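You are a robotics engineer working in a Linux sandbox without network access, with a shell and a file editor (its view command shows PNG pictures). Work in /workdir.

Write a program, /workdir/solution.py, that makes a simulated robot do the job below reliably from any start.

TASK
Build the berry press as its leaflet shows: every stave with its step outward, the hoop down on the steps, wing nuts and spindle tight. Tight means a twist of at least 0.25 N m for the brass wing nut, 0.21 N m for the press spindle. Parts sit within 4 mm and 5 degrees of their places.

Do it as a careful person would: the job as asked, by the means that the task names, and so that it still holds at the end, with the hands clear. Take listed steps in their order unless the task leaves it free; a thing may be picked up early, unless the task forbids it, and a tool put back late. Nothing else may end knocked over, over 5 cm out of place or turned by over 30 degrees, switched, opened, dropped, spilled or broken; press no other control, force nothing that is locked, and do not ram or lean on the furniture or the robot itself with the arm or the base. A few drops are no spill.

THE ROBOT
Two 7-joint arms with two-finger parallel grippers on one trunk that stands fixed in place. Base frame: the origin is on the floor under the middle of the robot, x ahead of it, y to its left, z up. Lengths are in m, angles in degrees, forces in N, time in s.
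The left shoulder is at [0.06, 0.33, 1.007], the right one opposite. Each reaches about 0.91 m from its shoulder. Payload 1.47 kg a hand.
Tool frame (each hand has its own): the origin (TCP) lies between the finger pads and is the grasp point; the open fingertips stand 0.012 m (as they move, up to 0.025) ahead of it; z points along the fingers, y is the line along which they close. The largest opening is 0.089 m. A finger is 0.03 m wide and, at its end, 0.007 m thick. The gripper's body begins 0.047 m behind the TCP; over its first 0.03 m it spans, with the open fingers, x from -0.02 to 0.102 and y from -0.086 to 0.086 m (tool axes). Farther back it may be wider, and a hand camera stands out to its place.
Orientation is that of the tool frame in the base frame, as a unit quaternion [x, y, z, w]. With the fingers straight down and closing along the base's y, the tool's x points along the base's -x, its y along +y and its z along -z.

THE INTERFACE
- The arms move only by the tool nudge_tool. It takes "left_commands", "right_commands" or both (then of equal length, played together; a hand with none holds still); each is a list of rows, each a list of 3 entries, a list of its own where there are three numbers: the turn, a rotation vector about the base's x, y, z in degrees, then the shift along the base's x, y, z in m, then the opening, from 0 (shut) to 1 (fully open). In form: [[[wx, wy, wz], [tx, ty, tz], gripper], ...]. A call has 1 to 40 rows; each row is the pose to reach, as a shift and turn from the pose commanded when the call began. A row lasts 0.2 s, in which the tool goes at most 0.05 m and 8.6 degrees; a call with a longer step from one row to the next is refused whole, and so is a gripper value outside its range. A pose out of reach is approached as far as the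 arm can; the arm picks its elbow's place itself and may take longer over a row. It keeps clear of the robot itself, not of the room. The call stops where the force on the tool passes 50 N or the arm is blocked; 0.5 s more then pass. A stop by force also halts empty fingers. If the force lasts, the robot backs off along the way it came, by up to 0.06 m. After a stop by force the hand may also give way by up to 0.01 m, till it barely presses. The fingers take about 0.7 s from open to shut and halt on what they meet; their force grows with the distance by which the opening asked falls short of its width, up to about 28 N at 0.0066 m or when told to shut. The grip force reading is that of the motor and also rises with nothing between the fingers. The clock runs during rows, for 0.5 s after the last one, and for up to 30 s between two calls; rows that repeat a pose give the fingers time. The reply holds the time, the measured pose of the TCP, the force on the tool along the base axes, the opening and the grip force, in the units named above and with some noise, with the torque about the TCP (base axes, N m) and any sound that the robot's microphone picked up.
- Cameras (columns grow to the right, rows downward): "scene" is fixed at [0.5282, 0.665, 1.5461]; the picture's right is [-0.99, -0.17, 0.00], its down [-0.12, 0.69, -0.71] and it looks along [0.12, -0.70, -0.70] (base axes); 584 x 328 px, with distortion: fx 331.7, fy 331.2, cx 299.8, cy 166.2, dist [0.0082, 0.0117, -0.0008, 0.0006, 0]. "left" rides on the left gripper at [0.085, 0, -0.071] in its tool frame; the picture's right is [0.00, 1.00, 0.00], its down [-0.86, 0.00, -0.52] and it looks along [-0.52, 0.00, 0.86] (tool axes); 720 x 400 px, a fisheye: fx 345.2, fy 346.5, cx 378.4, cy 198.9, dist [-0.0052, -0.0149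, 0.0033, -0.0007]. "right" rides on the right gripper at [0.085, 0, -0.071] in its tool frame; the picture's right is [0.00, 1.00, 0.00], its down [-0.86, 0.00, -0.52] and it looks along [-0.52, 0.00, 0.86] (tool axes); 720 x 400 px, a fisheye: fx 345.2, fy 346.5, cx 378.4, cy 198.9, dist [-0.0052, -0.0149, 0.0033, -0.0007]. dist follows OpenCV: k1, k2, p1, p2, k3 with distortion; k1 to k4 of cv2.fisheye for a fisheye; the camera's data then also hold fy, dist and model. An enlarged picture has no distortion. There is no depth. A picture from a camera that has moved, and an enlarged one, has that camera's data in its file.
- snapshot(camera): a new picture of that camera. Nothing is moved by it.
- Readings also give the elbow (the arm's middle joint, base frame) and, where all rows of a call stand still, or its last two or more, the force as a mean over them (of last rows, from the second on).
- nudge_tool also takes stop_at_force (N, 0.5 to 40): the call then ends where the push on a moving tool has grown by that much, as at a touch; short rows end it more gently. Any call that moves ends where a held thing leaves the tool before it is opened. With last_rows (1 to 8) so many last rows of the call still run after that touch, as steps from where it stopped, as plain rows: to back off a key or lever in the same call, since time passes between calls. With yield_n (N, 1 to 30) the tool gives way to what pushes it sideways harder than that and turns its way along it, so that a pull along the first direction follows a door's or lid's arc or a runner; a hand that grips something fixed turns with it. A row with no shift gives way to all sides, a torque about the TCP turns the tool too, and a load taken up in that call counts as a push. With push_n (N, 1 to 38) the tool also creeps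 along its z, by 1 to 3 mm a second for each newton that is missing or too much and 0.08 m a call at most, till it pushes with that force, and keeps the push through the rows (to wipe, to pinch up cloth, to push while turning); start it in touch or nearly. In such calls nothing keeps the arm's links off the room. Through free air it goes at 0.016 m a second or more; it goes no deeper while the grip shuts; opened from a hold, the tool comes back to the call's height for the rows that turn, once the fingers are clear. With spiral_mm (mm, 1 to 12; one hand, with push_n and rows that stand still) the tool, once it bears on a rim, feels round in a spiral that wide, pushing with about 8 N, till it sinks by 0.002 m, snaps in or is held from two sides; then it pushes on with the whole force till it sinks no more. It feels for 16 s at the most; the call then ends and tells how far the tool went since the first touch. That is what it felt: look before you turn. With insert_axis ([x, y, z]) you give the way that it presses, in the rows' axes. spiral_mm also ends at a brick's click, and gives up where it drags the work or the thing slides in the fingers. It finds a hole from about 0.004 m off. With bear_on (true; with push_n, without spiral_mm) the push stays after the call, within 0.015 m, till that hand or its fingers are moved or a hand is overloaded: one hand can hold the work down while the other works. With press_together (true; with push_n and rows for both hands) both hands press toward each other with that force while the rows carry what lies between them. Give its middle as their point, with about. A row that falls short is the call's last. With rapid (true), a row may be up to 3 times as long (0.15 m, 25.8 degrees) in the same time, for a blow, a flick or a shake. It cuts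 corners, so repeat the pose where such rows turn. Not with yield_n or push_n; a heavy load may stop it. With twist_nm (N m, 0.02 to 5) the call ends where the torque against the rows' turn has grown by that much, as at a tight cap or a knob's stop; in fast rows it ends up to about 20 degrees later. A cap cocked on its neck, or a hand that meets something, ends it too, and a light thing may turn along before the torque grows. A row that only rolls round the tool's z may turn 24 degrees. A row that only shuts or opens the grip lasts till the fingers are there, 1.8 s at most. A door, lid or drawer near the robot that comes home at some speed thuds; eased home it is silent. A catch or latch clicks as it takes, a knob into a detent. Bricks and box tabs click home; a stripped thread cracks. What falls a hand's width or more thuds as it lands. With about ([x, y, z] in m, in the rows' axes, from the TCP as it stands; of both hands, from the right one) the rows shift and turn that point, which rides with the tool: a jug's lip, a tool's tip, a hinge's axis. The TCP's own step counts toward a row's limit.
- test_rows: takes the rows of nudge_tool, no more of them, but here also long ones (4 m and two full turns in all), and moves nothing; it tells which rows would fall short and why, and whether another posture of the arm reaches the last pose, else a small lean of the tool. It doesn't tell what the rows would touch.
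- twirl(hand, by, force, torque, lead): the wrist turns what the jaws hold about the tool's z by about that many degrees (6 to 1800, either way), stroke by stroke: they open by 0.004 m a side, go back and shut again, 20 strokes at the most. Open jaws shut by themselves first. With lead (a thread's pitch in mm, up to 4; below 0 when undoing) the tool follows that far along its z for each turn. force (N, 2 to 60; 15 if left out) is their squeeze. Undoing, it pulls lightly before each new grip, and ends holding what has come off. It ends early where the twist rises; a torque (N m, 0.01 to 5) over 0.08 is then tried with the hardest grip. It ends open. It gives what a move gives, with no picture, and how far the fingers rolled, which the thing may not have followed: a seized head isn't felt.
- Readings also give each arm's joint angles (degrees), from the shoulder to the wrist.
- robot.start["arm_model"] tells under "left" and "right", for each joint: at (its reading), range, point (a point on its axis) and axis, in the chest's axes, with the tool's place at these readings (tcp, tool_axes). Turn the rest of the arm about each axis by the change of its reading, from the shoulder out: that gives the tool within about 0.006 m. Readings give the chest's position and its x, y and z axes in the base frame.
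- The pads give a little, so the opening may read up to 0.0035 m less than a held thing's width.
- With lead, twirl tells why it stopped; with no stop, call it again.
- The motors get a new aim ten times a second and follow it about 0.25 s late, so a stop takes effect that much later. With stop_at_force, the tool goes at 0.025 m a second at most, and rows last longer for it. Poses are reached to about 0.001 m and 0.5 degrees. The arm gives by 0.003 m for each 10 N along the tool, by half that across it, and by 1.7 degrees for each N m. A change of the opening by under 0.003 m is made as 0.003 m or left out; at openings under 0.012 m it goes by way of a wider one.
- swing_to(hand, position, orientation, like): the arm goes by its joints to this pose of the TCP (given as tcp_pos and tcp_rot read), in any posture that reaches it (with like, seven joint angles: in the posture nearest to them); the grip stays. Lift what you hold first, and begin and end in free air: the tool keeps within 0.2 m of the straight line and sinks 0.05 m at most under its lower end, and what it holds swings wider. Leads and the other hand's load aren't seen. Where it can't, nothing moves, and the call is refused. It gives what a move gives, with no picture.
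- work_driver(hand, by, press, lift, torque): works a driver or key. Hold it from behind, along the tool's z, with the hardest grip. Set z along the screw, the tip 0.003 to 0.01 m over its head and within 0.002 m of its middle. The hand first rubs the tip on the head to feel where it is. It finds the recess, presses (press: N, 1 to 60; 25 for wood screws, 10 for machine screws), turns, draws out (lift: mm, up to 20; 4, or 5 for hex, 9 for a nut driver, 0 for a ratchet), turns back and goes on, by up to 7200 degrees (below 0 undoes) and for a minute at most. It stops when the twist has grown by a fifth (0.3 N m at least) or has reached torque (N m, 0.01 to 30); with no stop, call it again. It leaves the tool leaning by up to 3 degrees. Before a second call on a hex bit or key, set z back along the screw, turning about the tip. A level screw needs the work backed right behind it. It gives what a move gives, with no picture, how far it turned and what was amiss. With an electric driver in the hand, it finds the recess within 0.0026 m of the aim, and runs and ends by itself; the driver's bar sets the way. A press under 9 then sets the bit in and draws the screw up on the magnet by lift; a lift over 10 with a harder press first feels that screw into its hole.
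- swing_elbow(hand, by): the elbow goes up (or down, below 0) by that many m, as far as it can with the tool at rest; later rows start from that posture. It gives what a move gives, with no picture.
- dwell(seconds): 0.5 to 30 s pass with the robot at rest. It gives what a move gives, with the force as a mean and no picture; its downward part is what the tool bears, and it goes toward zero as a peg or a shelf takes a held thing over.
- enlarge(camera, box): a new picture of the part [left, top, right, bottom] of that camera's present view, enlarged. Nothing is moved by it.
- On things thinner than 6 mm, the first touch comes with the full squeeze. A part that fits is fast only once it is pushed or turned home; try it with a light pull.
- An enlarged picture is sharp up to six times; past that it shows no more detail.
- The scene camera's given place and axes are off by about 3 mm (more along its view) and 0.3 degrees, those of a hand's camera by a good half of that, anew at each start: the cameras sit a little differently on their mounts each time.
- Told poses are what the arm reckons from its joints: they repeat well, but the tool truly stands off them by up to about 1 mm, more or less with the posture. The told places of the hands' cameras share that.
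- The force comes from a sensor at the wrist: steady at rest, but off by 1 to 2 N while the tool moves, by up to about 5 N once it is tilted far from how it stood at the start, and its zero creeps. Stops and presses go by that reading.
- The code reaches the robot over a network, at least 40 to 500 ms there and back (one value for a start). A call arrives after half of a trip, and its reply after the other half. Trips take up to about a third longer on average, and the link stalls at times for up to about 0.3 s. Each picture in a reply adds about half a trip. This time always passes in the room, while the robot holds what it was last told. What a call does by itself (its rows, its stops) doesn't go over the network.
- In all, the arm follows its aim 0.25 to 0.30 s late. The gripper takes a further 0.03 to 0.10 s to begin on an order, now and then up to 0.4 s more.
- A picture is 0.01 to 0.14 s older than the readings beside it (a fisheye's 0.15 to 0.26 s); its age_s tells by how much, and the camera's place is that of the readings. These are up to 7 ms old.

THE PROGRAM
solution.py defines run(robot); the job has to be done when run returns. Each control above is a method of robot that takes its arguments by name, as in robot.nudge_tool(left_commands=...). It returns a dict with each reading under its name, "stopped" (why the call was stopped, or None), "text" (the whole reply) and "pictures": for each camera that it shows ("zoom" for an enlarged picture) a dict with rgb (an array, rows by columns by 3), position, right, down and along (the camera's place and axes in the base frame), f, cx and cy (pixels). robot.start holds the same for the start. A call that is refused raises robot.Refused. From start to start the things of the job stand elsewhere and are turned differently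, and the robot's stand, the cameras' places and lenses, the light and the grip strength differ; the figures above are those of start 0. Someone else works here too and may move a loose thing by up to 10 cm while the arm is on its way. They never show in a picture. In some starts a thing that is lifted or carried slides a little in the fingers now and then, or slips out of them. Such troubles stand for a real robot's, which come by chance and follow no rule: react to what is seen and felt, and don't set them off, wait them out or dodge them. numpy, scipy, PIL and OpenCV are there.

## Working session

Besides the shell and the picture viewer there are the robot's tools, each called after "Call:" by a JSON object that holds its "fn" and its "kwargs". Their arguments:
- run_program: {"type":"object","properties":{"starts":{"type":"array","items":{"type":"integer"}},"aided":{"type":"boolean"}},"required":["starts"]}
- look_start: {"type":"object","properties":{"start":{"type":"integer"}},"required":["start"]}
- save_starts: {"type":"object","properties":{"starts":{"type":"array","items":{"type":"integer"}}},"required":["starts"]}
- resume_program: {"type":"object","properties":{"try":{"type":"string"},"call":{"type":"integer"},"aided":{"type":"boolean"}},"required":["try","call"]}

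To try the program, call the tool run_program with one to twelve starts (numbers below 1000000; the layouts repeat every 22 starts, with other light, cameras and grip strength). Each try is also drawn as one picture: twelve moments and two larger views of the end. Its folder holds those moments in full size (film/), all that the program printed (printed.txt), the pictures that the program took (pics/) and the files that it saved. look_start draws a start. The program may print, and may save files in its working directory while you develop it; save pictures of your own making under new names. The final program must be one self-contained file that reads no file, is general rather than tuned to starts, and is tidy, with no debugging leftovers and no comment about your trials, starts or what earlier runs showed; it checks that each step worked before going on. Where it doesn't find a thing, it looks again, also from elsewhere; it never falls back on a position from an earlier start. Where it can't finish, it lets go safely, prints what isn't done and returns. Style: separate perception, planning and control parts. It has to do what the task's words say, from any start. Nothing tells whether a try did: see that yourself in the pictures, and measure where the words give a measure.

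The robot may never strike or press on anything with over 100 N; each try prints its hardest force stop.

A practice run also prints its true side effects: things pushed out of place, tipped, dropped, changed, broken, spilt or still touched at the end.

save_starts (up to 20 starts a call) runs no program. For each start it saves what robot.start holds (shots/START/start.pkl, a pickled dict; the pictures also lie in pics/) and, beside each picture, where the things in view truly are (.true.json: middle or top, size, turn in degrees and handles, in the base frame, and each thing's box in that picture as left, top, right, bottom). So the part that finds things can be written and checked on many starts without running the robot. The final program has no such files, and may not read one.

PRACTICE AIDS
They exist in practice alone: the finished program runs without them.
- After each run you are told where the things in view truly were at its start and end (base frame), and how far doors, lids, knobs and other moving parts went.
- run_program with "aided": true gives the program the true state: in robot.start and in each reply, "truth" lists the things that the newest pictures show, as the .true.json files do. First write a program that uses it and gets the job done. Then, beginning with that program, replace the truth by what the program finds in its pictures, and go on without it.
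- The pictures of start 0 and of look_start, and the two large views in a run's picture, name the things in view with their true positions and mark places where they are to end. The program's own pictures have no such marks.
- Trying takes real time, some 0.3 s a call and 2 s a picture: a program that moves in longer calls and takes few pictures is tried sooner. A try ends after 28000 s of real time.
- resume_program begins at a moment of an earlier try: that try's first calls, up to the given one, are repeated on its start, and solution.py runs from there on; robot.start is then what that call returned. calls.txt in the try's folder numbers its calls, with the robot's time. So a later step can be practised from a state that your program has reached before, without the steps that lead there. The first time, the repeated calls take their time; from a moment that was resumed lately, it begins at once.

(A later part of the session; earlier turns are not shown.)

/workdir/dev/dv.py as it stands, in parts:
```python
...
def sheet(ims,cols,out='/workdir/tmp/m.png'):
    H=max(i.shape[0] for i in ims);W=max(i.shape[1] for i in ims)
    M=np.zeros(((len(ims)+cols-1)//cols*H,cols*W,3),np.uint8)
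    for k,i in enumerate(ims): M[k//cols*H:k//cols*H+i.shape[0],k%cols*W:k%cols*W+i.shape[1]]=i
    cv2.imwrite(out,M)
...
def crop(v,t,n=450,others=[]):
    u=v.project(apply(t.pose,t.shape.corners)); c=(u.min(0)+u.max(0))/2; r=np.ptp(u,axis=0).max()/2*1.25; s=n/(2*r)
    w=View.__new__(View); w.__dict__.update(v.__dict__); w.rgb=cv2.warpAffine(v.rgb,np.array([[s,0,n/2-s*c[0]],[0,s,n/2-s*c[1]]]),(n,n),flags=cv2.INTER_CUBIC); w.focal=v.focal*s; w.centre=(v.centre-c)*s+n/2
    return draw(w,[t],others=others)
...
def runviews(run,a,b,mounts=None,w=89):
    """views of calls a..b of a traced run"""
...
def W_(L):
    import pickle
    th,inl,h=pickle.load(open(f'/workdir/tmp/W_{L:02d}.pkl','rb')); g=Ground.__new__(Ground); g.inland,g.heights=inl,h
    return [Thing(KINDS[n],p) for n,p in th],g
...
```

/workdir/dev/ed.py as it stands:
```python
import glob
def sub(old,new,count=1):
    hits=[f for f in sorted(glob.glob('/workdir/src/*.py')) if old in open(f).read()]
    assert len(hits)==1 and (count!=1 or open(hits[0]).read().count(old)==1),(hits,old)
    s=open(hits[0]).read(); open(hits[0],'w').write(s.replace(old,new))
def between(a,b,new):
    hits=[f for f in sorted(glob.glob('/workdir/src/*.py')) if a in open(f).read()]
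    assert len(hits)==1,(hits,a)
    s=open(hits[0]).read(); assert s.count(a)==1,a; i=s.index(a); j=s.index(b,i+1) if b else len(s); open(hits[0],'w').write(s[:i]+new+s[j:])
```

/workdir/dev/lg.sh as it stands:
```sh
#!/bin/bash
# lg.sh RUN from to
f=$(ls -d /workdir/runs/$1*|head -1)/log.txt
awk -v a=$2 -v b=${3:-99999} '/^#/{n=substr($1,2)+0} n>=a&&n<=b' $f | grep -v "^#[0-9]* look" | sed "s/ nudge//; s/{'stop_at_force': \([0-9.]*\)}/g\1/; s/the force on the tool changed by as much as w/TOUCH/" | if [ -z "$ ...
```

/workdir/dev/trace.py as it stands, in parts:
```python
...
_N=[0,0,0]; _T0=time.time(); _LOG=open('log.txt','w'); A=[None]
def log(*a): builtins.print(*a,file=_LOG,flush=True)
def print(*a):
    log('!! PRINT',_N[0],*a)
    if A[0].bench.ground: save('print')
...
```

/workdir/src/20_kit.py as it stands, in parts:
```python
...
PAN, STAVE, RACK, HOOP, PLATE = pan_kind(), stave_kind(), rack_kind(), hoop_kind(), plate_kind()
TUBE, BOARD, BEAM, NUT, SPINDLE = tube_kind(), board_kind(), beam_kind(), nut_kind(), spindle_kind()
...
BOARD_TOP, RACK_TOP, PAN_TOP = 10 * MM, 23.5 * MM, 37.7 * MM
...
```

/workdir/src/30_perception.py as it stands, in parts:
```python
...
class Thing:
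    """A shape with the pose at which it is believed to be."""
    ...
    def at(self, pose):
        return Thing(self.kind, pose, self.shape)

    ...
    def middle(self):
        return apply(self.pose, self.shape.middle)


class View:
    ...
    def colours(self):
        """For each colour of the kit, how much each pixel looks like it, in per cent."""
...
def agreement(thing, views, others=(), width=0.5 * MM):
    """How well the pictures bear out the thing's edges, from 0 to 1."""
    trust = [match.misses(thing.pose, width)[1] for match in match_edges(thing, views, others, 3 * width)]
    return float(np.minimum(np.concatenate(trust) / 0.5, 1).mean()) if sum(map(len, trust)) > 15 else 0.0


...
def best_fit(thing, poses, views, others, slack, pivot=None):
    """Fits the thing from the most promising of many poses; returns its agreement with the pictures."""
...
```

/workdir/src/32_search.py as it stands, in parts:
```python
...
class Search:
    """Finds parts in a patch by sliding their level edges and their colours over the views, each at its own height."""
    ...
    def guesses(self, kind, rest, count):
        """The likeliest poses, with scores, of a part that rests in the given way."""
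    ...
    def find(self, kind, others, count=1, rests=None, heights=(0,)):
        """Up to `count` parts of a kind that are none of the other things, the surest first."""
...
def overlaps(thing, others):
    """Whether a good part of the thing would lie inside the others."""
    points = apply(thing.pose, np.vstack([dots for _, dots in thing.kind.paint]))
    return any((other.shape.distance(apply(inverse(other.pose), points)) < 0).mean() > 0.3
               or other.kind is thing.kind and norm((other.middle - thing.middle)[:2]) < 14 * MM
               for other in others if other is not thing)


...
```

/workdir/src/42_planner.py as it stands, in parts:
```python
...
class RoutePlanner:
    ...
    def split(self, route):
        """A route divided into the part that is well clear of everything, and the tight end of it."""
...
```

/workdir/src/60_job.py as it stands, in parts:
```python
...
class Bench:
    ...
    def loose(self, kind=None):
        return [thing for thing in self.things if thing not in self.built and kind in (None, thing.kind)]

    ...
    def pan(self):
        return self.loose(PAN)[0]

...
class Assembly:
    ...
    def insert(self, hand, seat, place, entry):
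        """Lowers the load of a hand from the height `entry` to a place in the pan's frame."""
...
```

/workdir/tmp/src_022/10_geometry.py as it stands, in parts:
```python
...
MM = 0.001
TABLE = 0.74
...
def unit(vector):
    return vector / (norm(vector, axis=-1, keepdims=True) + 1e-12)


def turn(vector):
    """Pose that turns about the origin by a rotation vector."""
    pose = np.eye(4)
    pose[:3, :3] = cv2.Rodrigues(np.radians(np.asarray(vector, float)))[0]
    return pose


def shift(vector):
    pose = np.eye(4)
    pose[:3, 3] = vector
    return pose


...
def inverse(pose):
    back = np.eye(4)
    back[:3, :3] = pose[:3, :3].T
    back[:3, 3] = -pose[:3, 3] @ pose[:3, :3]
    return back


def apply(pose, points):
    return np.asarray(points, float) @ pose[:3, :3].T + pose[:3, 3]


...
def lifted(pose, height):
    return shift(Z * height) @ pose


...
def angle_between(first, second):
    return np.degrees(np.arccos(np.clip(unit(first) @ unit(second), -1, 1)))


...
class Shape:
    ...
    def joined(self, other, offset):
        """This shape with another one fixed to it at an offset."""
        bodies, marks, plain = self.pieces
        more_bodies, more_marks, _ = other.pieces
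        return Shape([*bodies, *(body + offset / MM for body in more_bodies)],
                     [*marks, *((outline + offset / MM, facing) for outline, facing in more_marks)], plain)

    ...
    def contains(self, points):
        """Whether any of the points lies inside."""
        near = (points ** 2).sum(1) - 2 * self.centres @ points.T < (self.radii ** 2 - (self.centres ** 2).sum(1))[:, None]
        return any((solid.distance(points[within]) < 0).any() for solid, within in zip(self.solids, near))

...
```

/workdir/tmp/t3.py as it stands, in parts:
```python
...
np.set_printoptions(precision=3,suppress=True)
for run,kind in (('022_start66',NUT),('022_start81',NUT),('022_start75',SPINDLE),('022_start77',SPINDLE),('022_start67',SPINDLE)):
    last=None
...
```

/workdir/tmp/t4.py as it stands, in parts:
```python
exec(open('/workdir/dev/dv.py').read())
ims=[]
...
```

View /workdir/tmp/m.png

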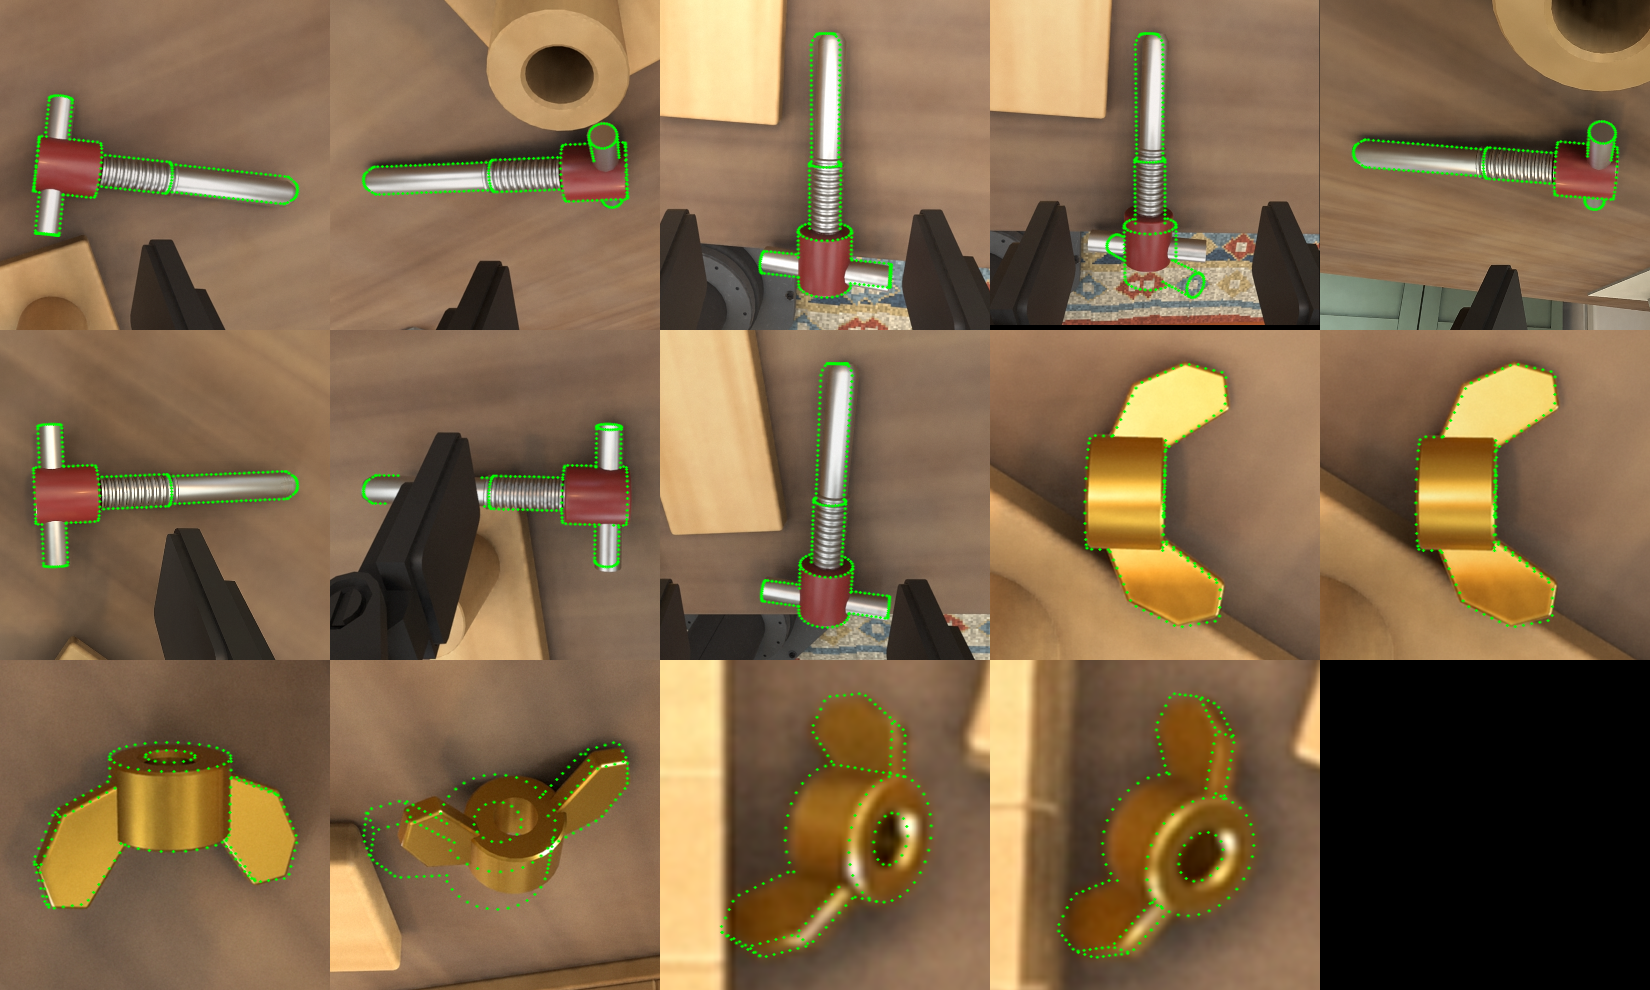

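```bash
cd /workdir && cat > tmp/e7.py <<'EOF'
import sys; sys.path.insert(0,'/workdir/dev')
from ed import *
between('''    score, pivot, poses = agreement(thing, views, others), shift''','''    rival = best_fit(laid''','''    score, pivot, poses = agreement(thing, views, others), shift(thing.middle), []
    laid, others = thing.at(thing.pose), [other for other in others if other is not thing]
    sight, foot = min((view.eye - thing.middle for view in views), key=norm), [[*thing.middle[:2], TABLE + BOARD_TOP / 2]]
    top = TABLE + BOARD_TOP * any(other.kind is BOARD and other.shape.contains(apply(inverse(other.pose), foot)) for other in others)
    for rest, twin in itertools.product(thing.kind.rests, thing.kind.twins):
        up = thing.pose[:3, :3] @ (rest @ twin)[2, :3]
        pose = pivot @ turn(unit(np.cross(up, Z)) * angle_between(up, Z)) @ inverse(pivot) @ thing.pose
        gap = apply(pose, thing.shape.corners)[:, 2].min() - top
        if up[2] > 0.6 and abs(gap) < 12 * MM:
            poses += [shift(-sight / sight[2] * gap) @ pose, lifted(pose, -gap)]
''')
EOF
python tmp/e7.py; cat dev/allfind.py; (OMP_NUM_THREADS=1 python dev/allfind.py 0 > tmp/af0.txt 2>&1 &  OMP_NUM_THREADS=1 python dev/allfind.py 1 > tmp/af1.txt 2>&1; wait); cat tmp/af0.txt tmp/af1.txt | cut -c1-250
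```

```text
exec(open('dev/dv.py').read())
import pickle,resource
runs=sorted(d.split('/')[-1] for p in (sys.argv[2] if len(sys.argv)>2 else '019,020,021').split(',') for d in glob.glob(f'runs/{p}*'))
for r in runs[int(sys.argv[1])::2]:
    try: vs=runviews(r,0,20)
    except Exception as e: print(r,'skip',e); continue
    if len(vs)<8: print(r,'only',len(vs)); continue
    t0=time.process_time()
    th=find_kit(vs); g=Ground(vs,th); L=int(r.split("start")[1])%22
    pickle.dump(([(t.kind.name,t.pose) for t in th],g.inland,g.heights),open(f'tmp/W_{L:02d}.pkl','wb'))
    print(r,'L%d'%L,{k.name:v for k,v in missing_from(th).items()} or '','yaw%d'%heading(th[0].pose[:3,0]),' '.join('%s%.2f%s'%(t.kind.name[:2],t.likeness,'/%d'%angle_between(t.pose[:3,2],Z) if t.pose[2,2]<.99 else '') for t in th if t.kind is not STAVE),'st %.2f'%min(t.likeness for t in th if t.kind is STAVE),'%ds'%(time.process_time()-t0),flush=True)
Still running in the background as job /tmp/bash_jobs.1000/a1ddf47473c2 (pid 11944).
```

```bash
cd /workdir && cat tmp/af0.txt tmp/af1.txt | sed 's/pa0.*bo0/bo0/' | cut -c1-150; (OMP_NUM_THREADS=1 timeout 570 python dev/dry.py 0 9 13 &  OMP_NUM_THREADS=1 timeout 570 python dev/dry.py 11 1 16; wait)
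```

```text
019_start35 L13  yaw-88 bo0.74 tu0.77 tu0.77 sp0.57/85 wi0.78 wi0.77 st 0.71 61s
019_start39 L17  yaw-98 bo0.75 tu0.83 tu0.83 sp0.58/85 wi0.73 wi0.71 st 0.72 55s
020_start44 L0  yaw-93 bo0.65 tu0.88 tu0.76 sp0.68/77 wi0.80 wi0.79/89 st 0.78 68s
020_start46 L2  yaw-88 bo0.69 tu0.87 tu0.87 sp0.66/85 wi0.85 wi0.79 st 0.80 77s
020_start48 L4  yaw-90 bo0.72 tu0.77 tu0.76 sp0.56/86 wi0.78 wi0.72 st 0.65 74s
020_start50 L6  yaw-90 bo0.70 tu0.82 tu0.82 sp0.49/95 wi0.84 wi0.72 st 0.62 72s
020_start52 L8  yaw-96 bo0.68 tu0.84 tu0.83 sp0.53/94 wi0.85 wi0.81 st 0.71 79s
020_start54 L10  yaw-85 bo0.77 tu0.83 tu0.82 sp0.61/85 wi0.84 wi0.73 st 0.66 69s
021_start45 L1  yaw-91 bo0.75 tu0.81 tu0.72 sp0.54/98 wi0.75 wi0.69 st 0.72 86s
021_start55 L11  yaw-91 bo0.70 tu0.73 tu0.68 sp0.49/85 wi0.74 wi0.67 st 0.68 72s
021_start59 L15  yaw-89 bo0.78 tu0.84 tu0.83 sp0.70/85 wi0.78 wi0.42/113 st 0.75 66s
021_start63 L19  yaw-88 bo0.74 tu0.81 tu0.78 sp0.55/86 wi0.76 wi0.55 st 0.74 61s
021_start65 L21  yaw-90 bo0.78 tu0.81 tu0.76 sp0.48/87 wi0.73 wi0.71 st 0.66 73s
019_start36 L14  yaw-90 bo0.77 tu0.83 tu0.79 sp0.65/85 wi0.83 wi0.64 st 0.65 58s
019_start40 L18  yaw-91 bo0.64 tu0.79 tu0.79 sp0.46/96 wi0.81 wi0.70 st 0.51 61s
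020_start45 L1  yaw-91 bo0.69 tu0.84 tu0.73 sp0.51/99 wi0.73 wi0.60 st 0.68 70s
020_start47 L3  yaw-94 bo0.70 tu0.87 tu0.80 sp0.55/85 wi0.83 wi0.80 st 0.69 88s
020_start49 L5  yaw-93 bo0.80 tu0.86 tu0.86 sp0.60/85 wi0.87 wi0.84 st 0.68 65s
020_start51 L7  yaw-80 bo0.62 tu0.73 tu0.66 sp0.55/78 wi0.68 wi0.67 st 0.64 69s
020_start53 L9  yaw-89 bo0.76 tu0.87 tu0.68 sp0.53/87 wi0.77 wi0.76 st 0.77 82s
020_start55 L11  yaw-91 bo0.71 tu0.74 tu0.72 sp0.46/85 wi0.77 wi0.72 st 0.76 71s
021_start49 L5  yaw-93 bo0.79 tu0.87 tu0.87 sp0.60/85 wi0.87 wi0.87 st 0.69 77s
021_start56 L12  yaw-90 bo0.73 tu0.83 tu0.83 sp0.68/85 wi0.77 wi0.75 st 0.79 66s
021_start60 L16  yaw8 bo0.89 tu0.84 tu0.83 sp0.62/85 wi0.86 wi0.83 st 0.75 62s
021_start64 L20  yaw-87 bo0.67 tu0.82 tu0.81 sp0.57/85 wi0.80 wi0.78 st 0.76 51s
L11 76s pan(606, 39, -65) rod650 pan:R9.5/30>30/r20,3 F-spi:R11.0/29>45/r12,20/w25 spi:R5.8/18>68/r20,8/w13
L0 83s pan(612, -44, -74) rod609 pan:R2.1/7>7/r20,20 sta:L4.6/15>15/r20,3 win:R9.1/53>52/r20,8/w45 win:R11.2/37>52/r12,5/w44 spi:R5.1/26>52/r8,5/w13
L1 62s pan(602, -46, -52) rod640 pan:R7.4/30>30/r20,12 win:R5.9/15>15/r5,12/w45 F-spi:R9.2/17>16/r12,20/w25 spi:R5.4/18>67/r20,8/w13
L9 64s pan(602, -50, -47) rod648 pan:R3.1/7>7/r20,12 sta:L4.6/15>15/r20,3 win:R5.1/8>7/r5,5 F-spi:R13.3/46>45/r5,20/w25 spi:R5.8/18>68/r20,8/w13
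L13 31s pan(598, 58, -51) rod678 pan:R7.0/30>30/r20,20 spi:R15.4/41>45/r1,8/w13
L16 43s pan(602, -85, -45) rod642 pan:R2.4/15>15/r20,12 win:R4.6/15>15/r20,8/w45 win:R6.4/8>8/r3,12/w45 spi:R5.7/11>75/r20,8/w13
```

```bash
cd /workdir && python - <<'EOF'
s=open('/workdir/dev/trace.py').read()
s=s.replace("    _N[0]=n\n","    _N[0]=n\n    if not b.loose(BEAM): b.pan.shape=PAN.shape.joined(BEAM.shape,Z*.129)\n")
open('/workdir/dev/trace.py','w').write(s)
EOF
cat dev/state.py; grep "SAVE.*tighten wing" runs/022_start{66,75,77,67,81}/log.txt | cut -c1-80
cat > tmp/t5.py <<'EOF'
exec(open('/workdir/dev/dv.py').read())
_t=tumbled
def tumbled(t,v,o):
    t0=time.time(); r=_t(t,v,o); print('  ',(t.middle*1000).round(),'%.2f'%t.likeness,'->',(r.middle*1000).round(),'%.2f'%r.likeness,'%.1fs'%(time.time()-t0)); return r
for run in ('021_start59','022_start81'):
    th,g=W_(15); th.remove([t for t in th if t.kind is NUT][1]); vs=runviews(run,0,20); c=np.array([.82,-.4,0])
    Search(vs,c-.15,c+.15).find(NUT,th,heights=[0,BOARD_TOP])
EOF
OMP_NUM_THREADS=1 python tmp/t5.py
```

```text
import sys,base64,zlib,glob
f=glob.glob('/workdir/runs/%s*/**/s%03d.pkl'%(sys.argv[1],int(sys.argv[2])),recursive=True)[0]
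open('/workdir/tmp/state.py','w').write('STATE=(%r,%d)\n'%(base64.b85encode(zlib.compress(open(f,'rb').read())),int(sys.argv[2])))
runs/022_start66/log.txt:== SAVE 407 tighten wing nut 1 real 1706 cpu 200
runs/022_start75/log.txt:== SAVE 395 tighten wing nut 1 real 1745 cpu 188
runs/022_start75/log.txt:== SAVE 467 tighten wing nut 2 real 2098 cpu 197
runs/022_start77/log.txt:== SAVE 396 tighten wing nut 1 real 1761 cpu 208
runs/022_start77/log.txt:== SAVE 469 tighten wing nut 2 real 2143 cpu 219
runs/022_start67/log.txt:== SAVE 409 tighten wing nut 1 real 1859 cpu 230
runs/022_start67/log.txt:== SAVE 480 tighten wing nut 2 real 2255 cpu 245
runs/022_start81/log.txt:== SAVE 404 tighten wing nut 1 real 1713 cpu 221
   [ 697. -530.  750.] 0.39 -> [ 697. -530.  750.] 0.39 1.6s
   [ 741. -524.  750.] 0.34 -> [ 737. -520.  757.] 0.39 1.6s
   [ 696. -529.  750.] 0.41 -> [ 696. -529.  750.] 0.41 1.4s
   [ 741. -523.  750.] 0.33 -> [ 741. -525.  750.] 0.35 1.4s
```

```bash
cd /workdir && cat > tmp/t5.py <<'EOF'
exec(open('/workdir/dev/dv.py').read())
for run in ('021_start59',):
    th,g=W_(15); n=[t for t in th if t.kind is NUT][1]; print(n.middle); th.remove(n); vs=runviews(run,0,20); c=np.array([.82,-.4,0])
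    S=Search(vs,c-.15,c+.15)
    G=sorted([(s,k,h,p) for k,r in enumerate(NUT.rests) for h in (0,.01) for s,p in S.guesses(NUT,lifted(r,h),6)],key=lambda x:-x[0])
    for s,k,h,p in G[:30]: t=Thing(NUT,p); print('%.2f'%s,k,h,(t.middle*1000).round(),overlaps(t,th),end=' | ')
    sheet([crop(v,t,300) for v in vs[4:6] for t in (n,Thing(NUT,shift([.823,-.4,.748])))]+[cv2.cvtColor(vs[5].colours['brass']*2,8)[:300,200:500]],5)
EOF
OMP_NUM_THREADS=1 python tmp/t5.py
```

```text
[ 0.69557853 -0.52919515  0.74910389]
0.26 2 0 [ 696. -528.  750.] False | 0.26 2 0.01 [ 694. -524.  760.] False | 0.26 1 0 [ 746. -522.  750.] False | 0.24 3 0 [ 744. -524.  749.] False | 0.23 3 0.01 [ 742. -520.  759.] False | 0.23 1 0.01 [ 744. -520.  760.] False | 0.21 1 0.01 [ 700. -524.  760.] False | 0.21 3 0 [ 698. -530.  749.] False | 0.20 1 0 [ 700. -532.  750.] False | 0.20 2 0 [ 744. -522.  750.] False | 0.20 3 0.01 [ 696. -526.  759.] False | 0.20 1 0.01 [ 690. -528.  760.] False | 0.20 2 0 [ 698. -538.  750.] False | 0.19 2 0.01 [ 736. -528.  760.] False | 0.19 0 0 [ 692. -528.  752.] False | 0.19 2 0.01 [ 740. -518.  760.] False | 0.18 3 0 [ 826. -402.  749.] False | 0.18 0 0.01 [ 692. -524.  762.] False | 0.16 1 0.01 [ 822. -404.  760.] False | 0.16 3 0.01 [ 822. -402.  759.] False | 0.16 0 0 [ 746. -522.  752.] False | 0.15 2 0 [ 816. -404.  750.] False | 0.15 1 0 [ 828. -406.  750.] False | 0.15 2 0.01 [ 820. -404.  760.] False | 0.15 0 0.01 [ 742. -516.  762.] False | 0.15 2 0.01 [ 812. -400.  760.] False | 0.14 1 0 [ 814. -402.  750.] False | 0.14 2 0 [ 830. -406.  750.] False | 0.14 2 0.01 [ 828. -404.  760.] False | 0.13 0 0 [ 748. -534.  752.] False | 
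```

```bash
cd /workdir && cat > dev/stats.py <<'EOF'
import re,glob,sys,collections,numpy as np
S=collections.defaultdict(list)
for f in sum((glob.glob(f'/workdir/runs/{a}*/log.txt') for a in sys.argv[1].split(',')),[]):
    for l in open(f):
        m=re.match(r' +(refit|held|seated|register|align) (\w+).* score (\S+)',l)
        if m: S[m[1],m[2]].append(float(m[3]))
for k in sorted(S): print(*k,len(S[k]),np.sort(S[k])[:5],'med',np.median(S[k]))
EOF
python dev/stats.py 022; python dev/sum.py 022_start66,022_start69,022_start82,022_start81 | cut -c1-420 | head -70
```

```text
align pan 411 [0.48 0.68 0.68 0.69 0.69] med 0.78
held beam 18 [0.83 0.84 0.86 0.87 0.87] med 0.9
held hoop 14 [0.79 0.8  0.8  0.81 0.84] med 0.875
held plate 14 [0.64 0.74 0.74 0.74 0.75] med 0.775
held spindle 10 [0.35 0.67 0.74 0.76 0.76] med 0.775
held stave 110 [0.74 0.76 0.77 0.78 0.78] med 0.865
held tube 19 [0.74 0.77 0.78 0.78 0.79] med 0.84
held wing 19 [0.86 0.88 0.89 0.89 0.9 ] med 0.91
refit beam 19 [0.1  0.92 0.92 0.93 0.93] med 0.95
refit hoop 10 [0.86 0.87 0.89 0.9  0.9 ] med 0.905
refit pan 9 [0.75 0.76 0.78 0.79 0.83] med 0.83
refit plate 11 [0.8  0.87 0.87 0.88 0.88] med 0.89
refit spindle 25 [0.3  0.4  0.45 0.47 0.51] med 0.71
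refit stave 108 [0.86 0.86 0.86 0.86 0.87] med 0.925
refit tube 18 [0.93 0.94 0.94 0.97 0.97] med 0.98
refit wing 31 [0.4  0.63 0.89 0.93 0.94] med 0.98
register pan 411 [0.36 0.44 0.52 0.57 0.62] med 0.9
seated beam 9 [0.8  0.88 0.89 0.89 0.9 ] med 0.9
seated hoop 9 [0.65 0.77 0.77 0.81 0.81] med 0.81
seated plate 9 [0.71 0.85 0.88 0.88 0.88] med 0.88
seated spindle 21 [0.51 0.69 0.7  0.76 0.78] med 0.81
seated stave 108 [0.73 0.73 0.75 0.76 0.77] med 0.88
seated tube 18 [0.79 0.8  0.83 0.85 0.88] med 0.89
seated wing 48 [0.71 0.72 0.75 0.77 0.79] med 0.84
===== 022_start66 
27 lift_beam | ref0.92(3mm) 
46 draw_pan_near | ref0.79 
    TRACK pan * (615.5 -42.6 739.4 y-74.7 t0.3) moved -1.2 -0.1 3.1 like 0.85 TRUTH d 0.7 -0.8 -0.0 dyaw -0.7 tilt 0 
    TRACK hoop  (771.7 242.8 739.6 y0.2 t0.1) moved -1.1 -4.2 1.5 like 0.90 TRUTH d -0.3 -3.2 -0.4 dyaw 0.0 tilt 0 
266 hoop | ref0.86(3mm) hel0.84(4mm) hel0.81 sea0.81(22mm) 
292 plate | ref0.89 
   273 the plate slipped out of the fingers. 
    TRACK plate * (737.7 -240.3 739.7 y5.2 t0.0) moved -1.2 0.1 -0.1 like 0.76 TRUTH d -0.3 -1.4 -0.5 dyaw -0.0 tilt 0 ref0.88 hel0.78 sea0.88(13mm) 
325 tube 2 | ref0.98 hel0.77(15mm) hel0.78 sea0.79(20mm) {7 turns .37 .36 .44} ref0.95 hel0.90 ref0.89 
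   422 the wing nut needs another grasp. ref0.94 
   425 the wing nut needs another grasp. ref0.95 hel0.90 ref0.40 
   439 the wing nut is not where it was. 
    TRACK wing nut * (542.3 -378.7 749.5 y-22.8 t88.6) moved -2.1 0.3 -0.9 like 0.59 ref0.63 hel0.94 ref0.95 
   458 the wing nut needs another grasp. ref0.95 
   464 the wing nut slipped out of the fingers. 
    TRACK wing nut * (570.8 -323.6 753.3 y160.5 t69.8) moved 33.3 38.1 0.5 like 0.58 
   468 there is no way to take the wing nut. 
   468 Stopped, because there is no way to take the wing nut. Not done: wing nut 2, spindle. real 1706 cpu 200
===== 022_start69 
142 stave 5 | #119TANGLED #120TANGLED ref0.91 #122TANGLED #123TANGLED #124TANGLED #125TANGLED #126TANGLED hel0.86 sea0.83 
162 stave 4 | ref0.91 hel0.83 #155SPIRAL+ #158SPIRAL+ sea0.92 
286 hoop | ref0.94 
   267 the hoop slipped out of the fingers. 
    TRACK hoop * (845.5 324.4 739.2 y-3.7 t0.0) moved 61.9 10.6 -0.8 like 0.82 TRUTH d -1.5 1.4 -0.8 dyaw -0.0 tilt 0 ref0.94 hel0.93 sea0.81(22mm) 
350 beam | ref0.96 hel0.84 #346SPIRAL+ sea0.89 {7 turns -.01 .21 .48} {7 turns .34 .38 .49} 
500 spindle | ref0.76 reg0.77(4mm) hel0.76(4mm) hel0.79 sea0.86(35mm) {7 turns .29 .33 .37} 
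   554 The berry press is built. real 2557 cpu 234
===== 022_start81 
33 lift_beam | ref0.10 
   22 the beam is not where it was. 
    TRACK beam * (520.4 8.0 740.4 y89.8 t0.0) moved -40.9 8.3 2.3 like 0.74 TRUTH d 2.4 1.0 0.4 dyaw -0.2 tilt 0 ref0.92 
53 draw_pan_near | ref0.75 
    TRACK pan * (609.4 -57.0 739.7 y-49.6 t0.2) moved 0.2 -0.6 -3.0 like 0.89 TRUTH d 0.3 -0.9 0.2 dyaw 0.4 tilt 0 
    TRACK hoop  (763.8 241.3 739.8 y1.2 t0.1) moved -3.9 -3.8 -0.4 like 0.92 TRUTH d -1.2 -3.7 -0.2 dyaw -0.0 tilt 0 
    TRACK plate  (794.5 -227.0 740.6 y-0.1 t0.1) moved -4.0 -0.9 -0.1 like 0.67 TRUTH d -0.6 -1.9 0.5 dyaw 0.0 tilt 0 
    TRACK board  (699.0 -366.5 740.9 y-0.0 t0.2) moved -4.2 -1.1 -0.1 like 0.73 
    TRACK tube  (684.5 -366.6 750.6 y5.9 t0.2) moved -3.8 -1.7 -0.2 like 0.90 
274 hoop | ref0.91 hel0.88(5mm) hel0.87 sea0.83(22mm) 
307 tube 1 | ref0.98 hel0.84 #303SPIRAL- sea0.80(19mm) {7 turns .33 .39 .46} 
    TRACK spindle  (521.3 -370.1 759.2 y62.2 t84.6) moved 1.5 0.1 5.1 like 0.60 
    TRACK wing nut * (808.4 -403.5 748.7 y-59.3 t87.9) moved 70.7 50.5 -8.8 like 0.64 ref0.99 
   417 the wing nut needs another grasp. ref0.93 
   420 the arm does not reach that far. 
    TRACK spindle  (521.2 -368.7 753.9 y62.6 t83.6) moved -0.4 0.9 -5.8 like 0.68 
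    TRACK wing nut * (808.3 -403.4 749.7 y-55.9 t87.7) moved -0.1 -0.8 -0.4 like 0.85 ref0.94 
   426 the arm does not reach that far. 
    TRACK wing nut * (808.3 -403.3 749.4 y-56.1 t85.5) moved -0.2 0.3 -0.7 like 0.86 ref0.99 
   432 the wing nut needs another grasp. ref0.94 
   435 the wing nut needs another grasp. 
   435 there is no way to take the wing nut. 
    TRACK wing nut * (808.2 -403.4 750.0 y-56.0 t87.0) moved -0.3 -1.4 -1.4 like 0.84 ref0.99 
   441 the arm does not reach that far. 
    TRACK wing nut * (808.4 -403.0 750.2 y-55.4 t85.4) moved 0.2 0.4 -0.1 like 0.85 ref0.98 
   447 the wing nut needs another grasp. 
   447 Stopped, because the wing nut needs another grasp. Not done: wing nut 2, spindle. real 1713 cpu 221
===== 022_start82 
277 hoop | #253TANGLED ref0.89 #255TANGLED #256TANGLED #257TANGLED #258TANGLED #259TANGLED #260TANGLED hel0.87(7mm) hel0.89 sea0.65(23mm) 
340 plate | #279TANGLED ref0.80 #281TANGLED #282TANGLED #283TANGLED #284TANGLED #285TANGLED hel0.64(9mm) hel0.74 #300SPIRAL- hel0.75 #307SPIRAL- hel0.74 #314SPIRAL- 
   315 plate did not go in. hel0.95 
    TRACK plate * (778.8 -191.0 740.1 y-108.7 t0.1) moved -0.7 -0.9 -0.3 like 0.79 TRUTH d -0.2 -1.0 -0.0 dyaw 0.0 tilt 0 ref0.90 hel0.75 sea0.88(14mm) {7 turns .28 .37 .43} {7 turns .27 .33 .41} 
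532 spindle | ref0.76 reg0.57 hel0.74 #528SPIRAL+ reg0.52(3mm) sea0.81(26mm) {6 turns .27 .31 .34} 
   581 The berry press is built. real 2994 cpu 321
```

```bash
cd /workdir && W=190 dev/lg.sh 022_start69 116 134 | grep -v "align\|register"; W=190 dev/lg.sh 022_start69 150 162;  W=190 dev/lg.sh 022_start82 251 253; W=190 dev/lg.sh 022_start82 276 279; W=200 dev/lg.sh 022_start82 292 307
```

```text
    seated stave (537.7 -11.5 756.6 y109.4 t0.1) moved -0.5 0.2 -0.2 rot -0.2 -0.1 0.1 score 0.91 0.95 0.87 TRUTH d 0.7 -0.5 0.1 dyaw 0.4 tilt 0
== SAVE 117 install stave 6 real 733 cpu 114
#118 t283 r 19  (499.7 -420.6 1060.2 y-13.1 t38.3) F -0.1 -0.9 0.2 w28.0 j7 -32  
#119 t290 l 28  (644.5 338.9 1059.6 y-162.4 t1.4) F -0.1 -0.3 -0.1 w60.0 j7 -144  TANGLED 135 -38 -110 72 -35 91 -144 
#120 t292 l 7  (649.2 335.6 894.9 y-168.9 t0.1) F -0.3 0.3 0.0 w60.0 j7 -144  TANGLED 132 -46 -114 91 -44 72 -144 
    refit stave (644.8 336.1 747.9 y11.8 t0.2) moved -0.5 1.0 0.0 rot -0.0 -0.0 0.8 score 0.91  TRUTH d 0.7 2.0 0.4 dyaw 0.8 tilt 0
#122 t294 l 2  (649.2 336.6 895.4 y-168.4 t0.2) F 0.2 -0.1 -0.5 w28.0 j7 -143  TANGLED 132 -46 -114 91 -44 72 -143 
#123 t298 l 14 g7 (649.4 337.0 834.3 y-168.4 t0.2) F -0.2 -0.1 -0.2 w28.0 j7 -141  TANGLED 133 -50 -119 94 -48 65 -141 
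#124 t299 l 2  (649.5 336.9 835.4 y-168.4 t0.2) F 0.1 0.1 -0.3 w14.0 j7 -141  TANGLED 133 -50 -119 94 -48 66 -141 
#125 t301 l 6  (649.4 337.3 874.9 y-168.4 t0.2) F -0.1 -0.1 -0.7 w14.0 j7 -143  TANGLED 133 -47 -116 92 -44 69 -143 
#126 t304 l 10 g15 (649.5 337.3 905.0 y-168.5 t0.1) F 0.1 -0.5 -0.9 w14.0 j7 -144  TANGLED 132 -45 -114 90 -42 73 -144 
#127 t306 swing l 0  (674.0 378.4 1105.9 y-128.3 t27.2) F 0.1 -0.7 -0.1 w14.0 j7 -115  
#128 t307 swing l 0  (651.3 386.0 1273.7 y-97.8 t48.2) F 0.2 -0.8 -0.3 w14.0 j7 -87  
#129 t309 swing l 0  (639.0 348.5 1360.6 y-80.4 t61.6) F 0.3 -0.6 0.8 w14.0 j7 -57  
#130 t311 swing l 0  (669.3 314.2 1359.8 y-62.7 t67.8) F 0.5 -0.4 0.8 w14.0 j7 -28  
#131 t312 swing l 0  (721.0 330.7 1303.3 y0.3 t70.0) F 0.4 -0.5 0.9 w14.0 j7 -0  
#132 t314 swing l 0  (616.8 330.3 1152.6 y0.0 t15.1) F 0.3 0.4 -0.6 w14.0 j7 -1  
#133 t320 l 23  (536.9 28.9 975.3 y-101.1 t0.2) F 0.0 0.2 -0.8 w14.0 j7 -64  
#134 t324 l 18 g7 (536.9 29.2 891.1 y-101.0 t0.2) F 0.1 -0.6 -0.8 w14.0 j7 -63  
#150 t361 l 19 g7 (551.2 58.5 890.3 y49.4 t0.2) F -0.1 -0.5 -0.6 w14.0 j7 81  
    register pan (603.2 12.2 740.1 y-55.9 t0.0) moved 0.2 -1.1 0.4 rot 0.0 0.0 -0.3 score 0.87  TRUTH d 0.3 0.9 0.6 dyaw 0.1 tilt 0
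    align pan moved 0.1 -0.0 0.4 rot 0.11 -0.06 -0.12 score 0.82
    held stave (551.0 58.1 803.8 y49.4 t0.3) moved -0.4 0.1 1.1 rot 0.2 -0.2 -0.0 score 0.83 0.87 0.78 TRUTH d -0.3 0.2 1.3 dyaw 0.4 tilt 0
#153 t363 l 2  (551.3 57.5 890.0 y49.0 t0.2) F 0.4 -0.2 -0.8 w14.0 j7 80  
#154 t366 l 15 g5 (552.2 57.4 864.9 y49.0 t0.1) F 0.0 -0.4 0.3 w14.0 j7 81  TOUCH
#155 t383 l 3 {'push_n': 8, 'spiral_mm': 4} (544.3 58.6 851.6 y48.7 t3.6) F 0.6 0.1 -0.3 w14.0 j7 80  it sank and bears again, or is held from two 
   TEXT the left tool went since the first touch: [-0.008, 0.0008, -0.0131]
#156 t384 l 2  (544.3 58.6 851.6 y48.7 t3.6) F 0.7 0.0 -0.6 w14.0 j7 80  
#157 t386 l 5 g5 (544.3 58.6 851.6 y48.7 t3.6) F -0.1 0.1 -0.3 w14.0 j7 80  TOUCH
#158 t398 l 3 {'push_n': 8, 'spiral_mm': 4} (548.0 58.8 842.2 y48.8 t2.0) F 0.4 -0.4 -0.8 w14.0 j7 81  it sank and bears again, or is held from two 
   TEXT the left tool went since the first touch: [0.0033, 0.0006, -0.0091]
#159 t400 l 2  (547.9 58.9 842.8 y48.8 t2.0) F -0.3 -0.4 -0.3 w28.0 j7 81  
#160 t401 l 5  (546.0 59.6 903.0 y48.8 t2.0) F -0.3 -0.4 -0.4 w28.0 j7 80  
    register pan (603.0 12.8 740.3 y-56.2 t0.0) moved -0.3 0.6 0.2 rot 0.0 0.0 -0.3 score 0.87  TRUTH d 0.1 0.5 0.8 dyaw 0.8 tilt 0
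    align pan moved -0.0 -0.0 0.2 rot 0.11 -0.06 -0.15 score 0.81
    seated stave (550.8 58.6 756.2 y48.5 t0.1) moved 2.3 0.5 0.5 rot 0.3 2.2 -0.3 score 0.92 0.93 0.92 TRUTH d -0.1 0.7 -0.3 dyaw 0.5 tilt 0
== SAVE 162 install stave 4 real 917 cpu 121
    align pan moved 1.9 -1.2 0.2 rot -0.05 -0.17 -0.10 score 0.79
    seated stave (570.9 -141.5 755.6 y149.8 t0.3) moved -0.5 0.4 -1.2 rot -0.2 -0.2 -0.6 score 0.89 0.93 0.86 TRUTH d -1.3 0.7 -0.9 dyaw -0.2 tilt 0
== SAVE 251 install stave 7 real 1167 cpu 171
#252 t630 r 16  (500.2 -419.8 1059.7 y-13.0 t38.4) F -0.3 0.7 0.1 w28.0 j7 2  
#253 t636 l 25  (771.3 193.4 831.7 y-58.6 t7.5) F 0.6 -0.1 0.6 w60.0 j7 -36  TANGLED 170 -67 -134 49 -39 71 -36 
    register pan (607.1 -81.9 740.3 y-44.7 t0.0) moved -0.2 -0.1 -0.1 rot 0.0 0.0 0.0 score 0.88  TRUTH d 0.4 -0.6 0.8 dyaw 0.3 tilt 0
    align pan moved -1.0 0.2 -0.6 rot -0.00 0.08 -0.11 score 0.75
    seated hoop (607.2 -81.7 839.4 y-134.7 t0.5) moved -0.7 0.4 -22.9 rot -0.5 -0.3 0.0 score 0.65 0.62 0.69 TRUTH d 0.2 0.3 0.4 dyaw 0.0 tilt 0
== SAVE 277 install hoop real 1258 cpu 180
#278 t698 l 21  (500.4 419.8 1060.0 y13.2 t38.5) F 0.0 -0.3 1.3 w18.0 j7 -30  
#279 t703 r 17  (748.3 -267.4 862.1 y3.7 t7.4) F -0.1 0.8 -0.3 w60.0 j7 22  TANGLED 156 -55 -130 70 -44 65 22 
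#292 t730 r 16  (605.6 -83.0 949.0 y45.0 t7.6) F 0.0 0.5 -3.0 w23.2 j7 -20  
    register pan (606.7 -82.3 739.9 y-44.8 t0.0) moved -0.4 -0.4 -0.4 rot 0.0 0.0 -0.0 score 0.88  TRUTH d 0.0 -1.0 0.4 dyaw 0.2 tilt 0
    align pan moved 0.6 -0.3 -0.3 rot -0.04 -0.15 -0.06 score 0.81
    held plate (588.1 -102.1 894.3 y-134.5 t37.8) moved -7.7 -9.3 2.3 rot -26.5 27.2 0.2 score 0.64 0.79 0.55 TRUTH d 0.3 -1.0 0.7 dyaw -0.0 tilt 40
#295 t741 r 11  (596.7 -90.5 944.9 y44.9 t45.4) F -0.4 0.9 -2.5 w23.2 j7 -86  
    register pan (607.1 -81.7 739.8 y-44.8 t0.0) moved 0.4 0.6 -0.1 rot 0.0 0.0 -0.1 score 0.92  TRUTH d 0.4 -0.5 0.3 dyaw 0.2 tilt 0
    align pan moved 0.2 -0.6 -0.1 rot -0.02 -0.12 0.00 score 0.78
    held plate (606.7 -82.9 886.1 y-135.2 t0.6) moved -0.3 -0.2 0.3 rot -0.5 0.2 0.0 score 0.74 0.87 0.67 TRUTH d -0.3 -0.6 -0.1 dyaw 0.0 tilt 2
#298 t749 r 2  (596.5 -89.9 945.2 y44.7 t45.9) F -0.5 0.8 -2.7 w23.2 j7 -88  
#299 t755 r 31 g5 (597.3 -89.4 841.9 y44.7 t45.9) F -0.2 0.8 -1.3 w23.2 j7 -132  TOUCH
#300 t773 r 3 {'push_n': 8, 'spiral_mm': 4} (602.1 -87.2 841.6 y46.9 t45.9) F -1.8 -0.3 4.8 w23.2 j7 -130  
   TEXT the right tool went since the first touch: [0.0047, 0.0017, -0.0004]
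#301 t776 r 14  (601.8 -87.3 941.3 y46.5 t46.0) F -0.2 0.7 -2.4 w23.2 j7 -90 e -0.3 -0.1 -3.8 SHORT J 4 9 22 124 73 13 -90 
#302 t779 r 6  (597.4 -89.8 944.1 y44.7 t45.9) F -0.4 0.9 -2.9 w23.2 j7 -88  
    register pan (607.4 -81.5 739.9 y-44.8 t0.0) moved 0.3 0.2 0.0 rot 0.0 0.0 0.0 score 0.92  TRUTH d 0.7 -0.3 0.4 dyaw 0.2 tilt 0
    align pan moved -0.1 -0.8 0.1 rot -0.03 -0.13 -0.00 score 0.78
    held plate (607.6 -81.4 885.6 y-134.9 t0.2) moved 0.1 0.2 0.2 rot -0.2 -0.2 0.0 score 0.75 0.86 0.69 TRUTH d 0.6 -1.3 0.4 dyaw 0.0 tilt 1
#305 t786 r 2  (597.5 -89.7 944.5 y44.7 t45.9) F 0.1 1.0 -2.3 w23.2 j7 -88  
#306 t793 r 31 g5 (598.0 -89.8 842.4 y44.3 t45.8) F -0.2 0.9 -1.0 w23.2 j7 -130  TOUCH
#307 t810 r 3 {'push_n': 8, 'spiral_mm': 4} (596.7 -89.4 841.6 y44.3 t45.5) F 0.8 0.8 4.6 w23.2 j7 -129  
   TEXT the right tool went since the first touch: [-0.0015, 0.0002, -0.0007]
```

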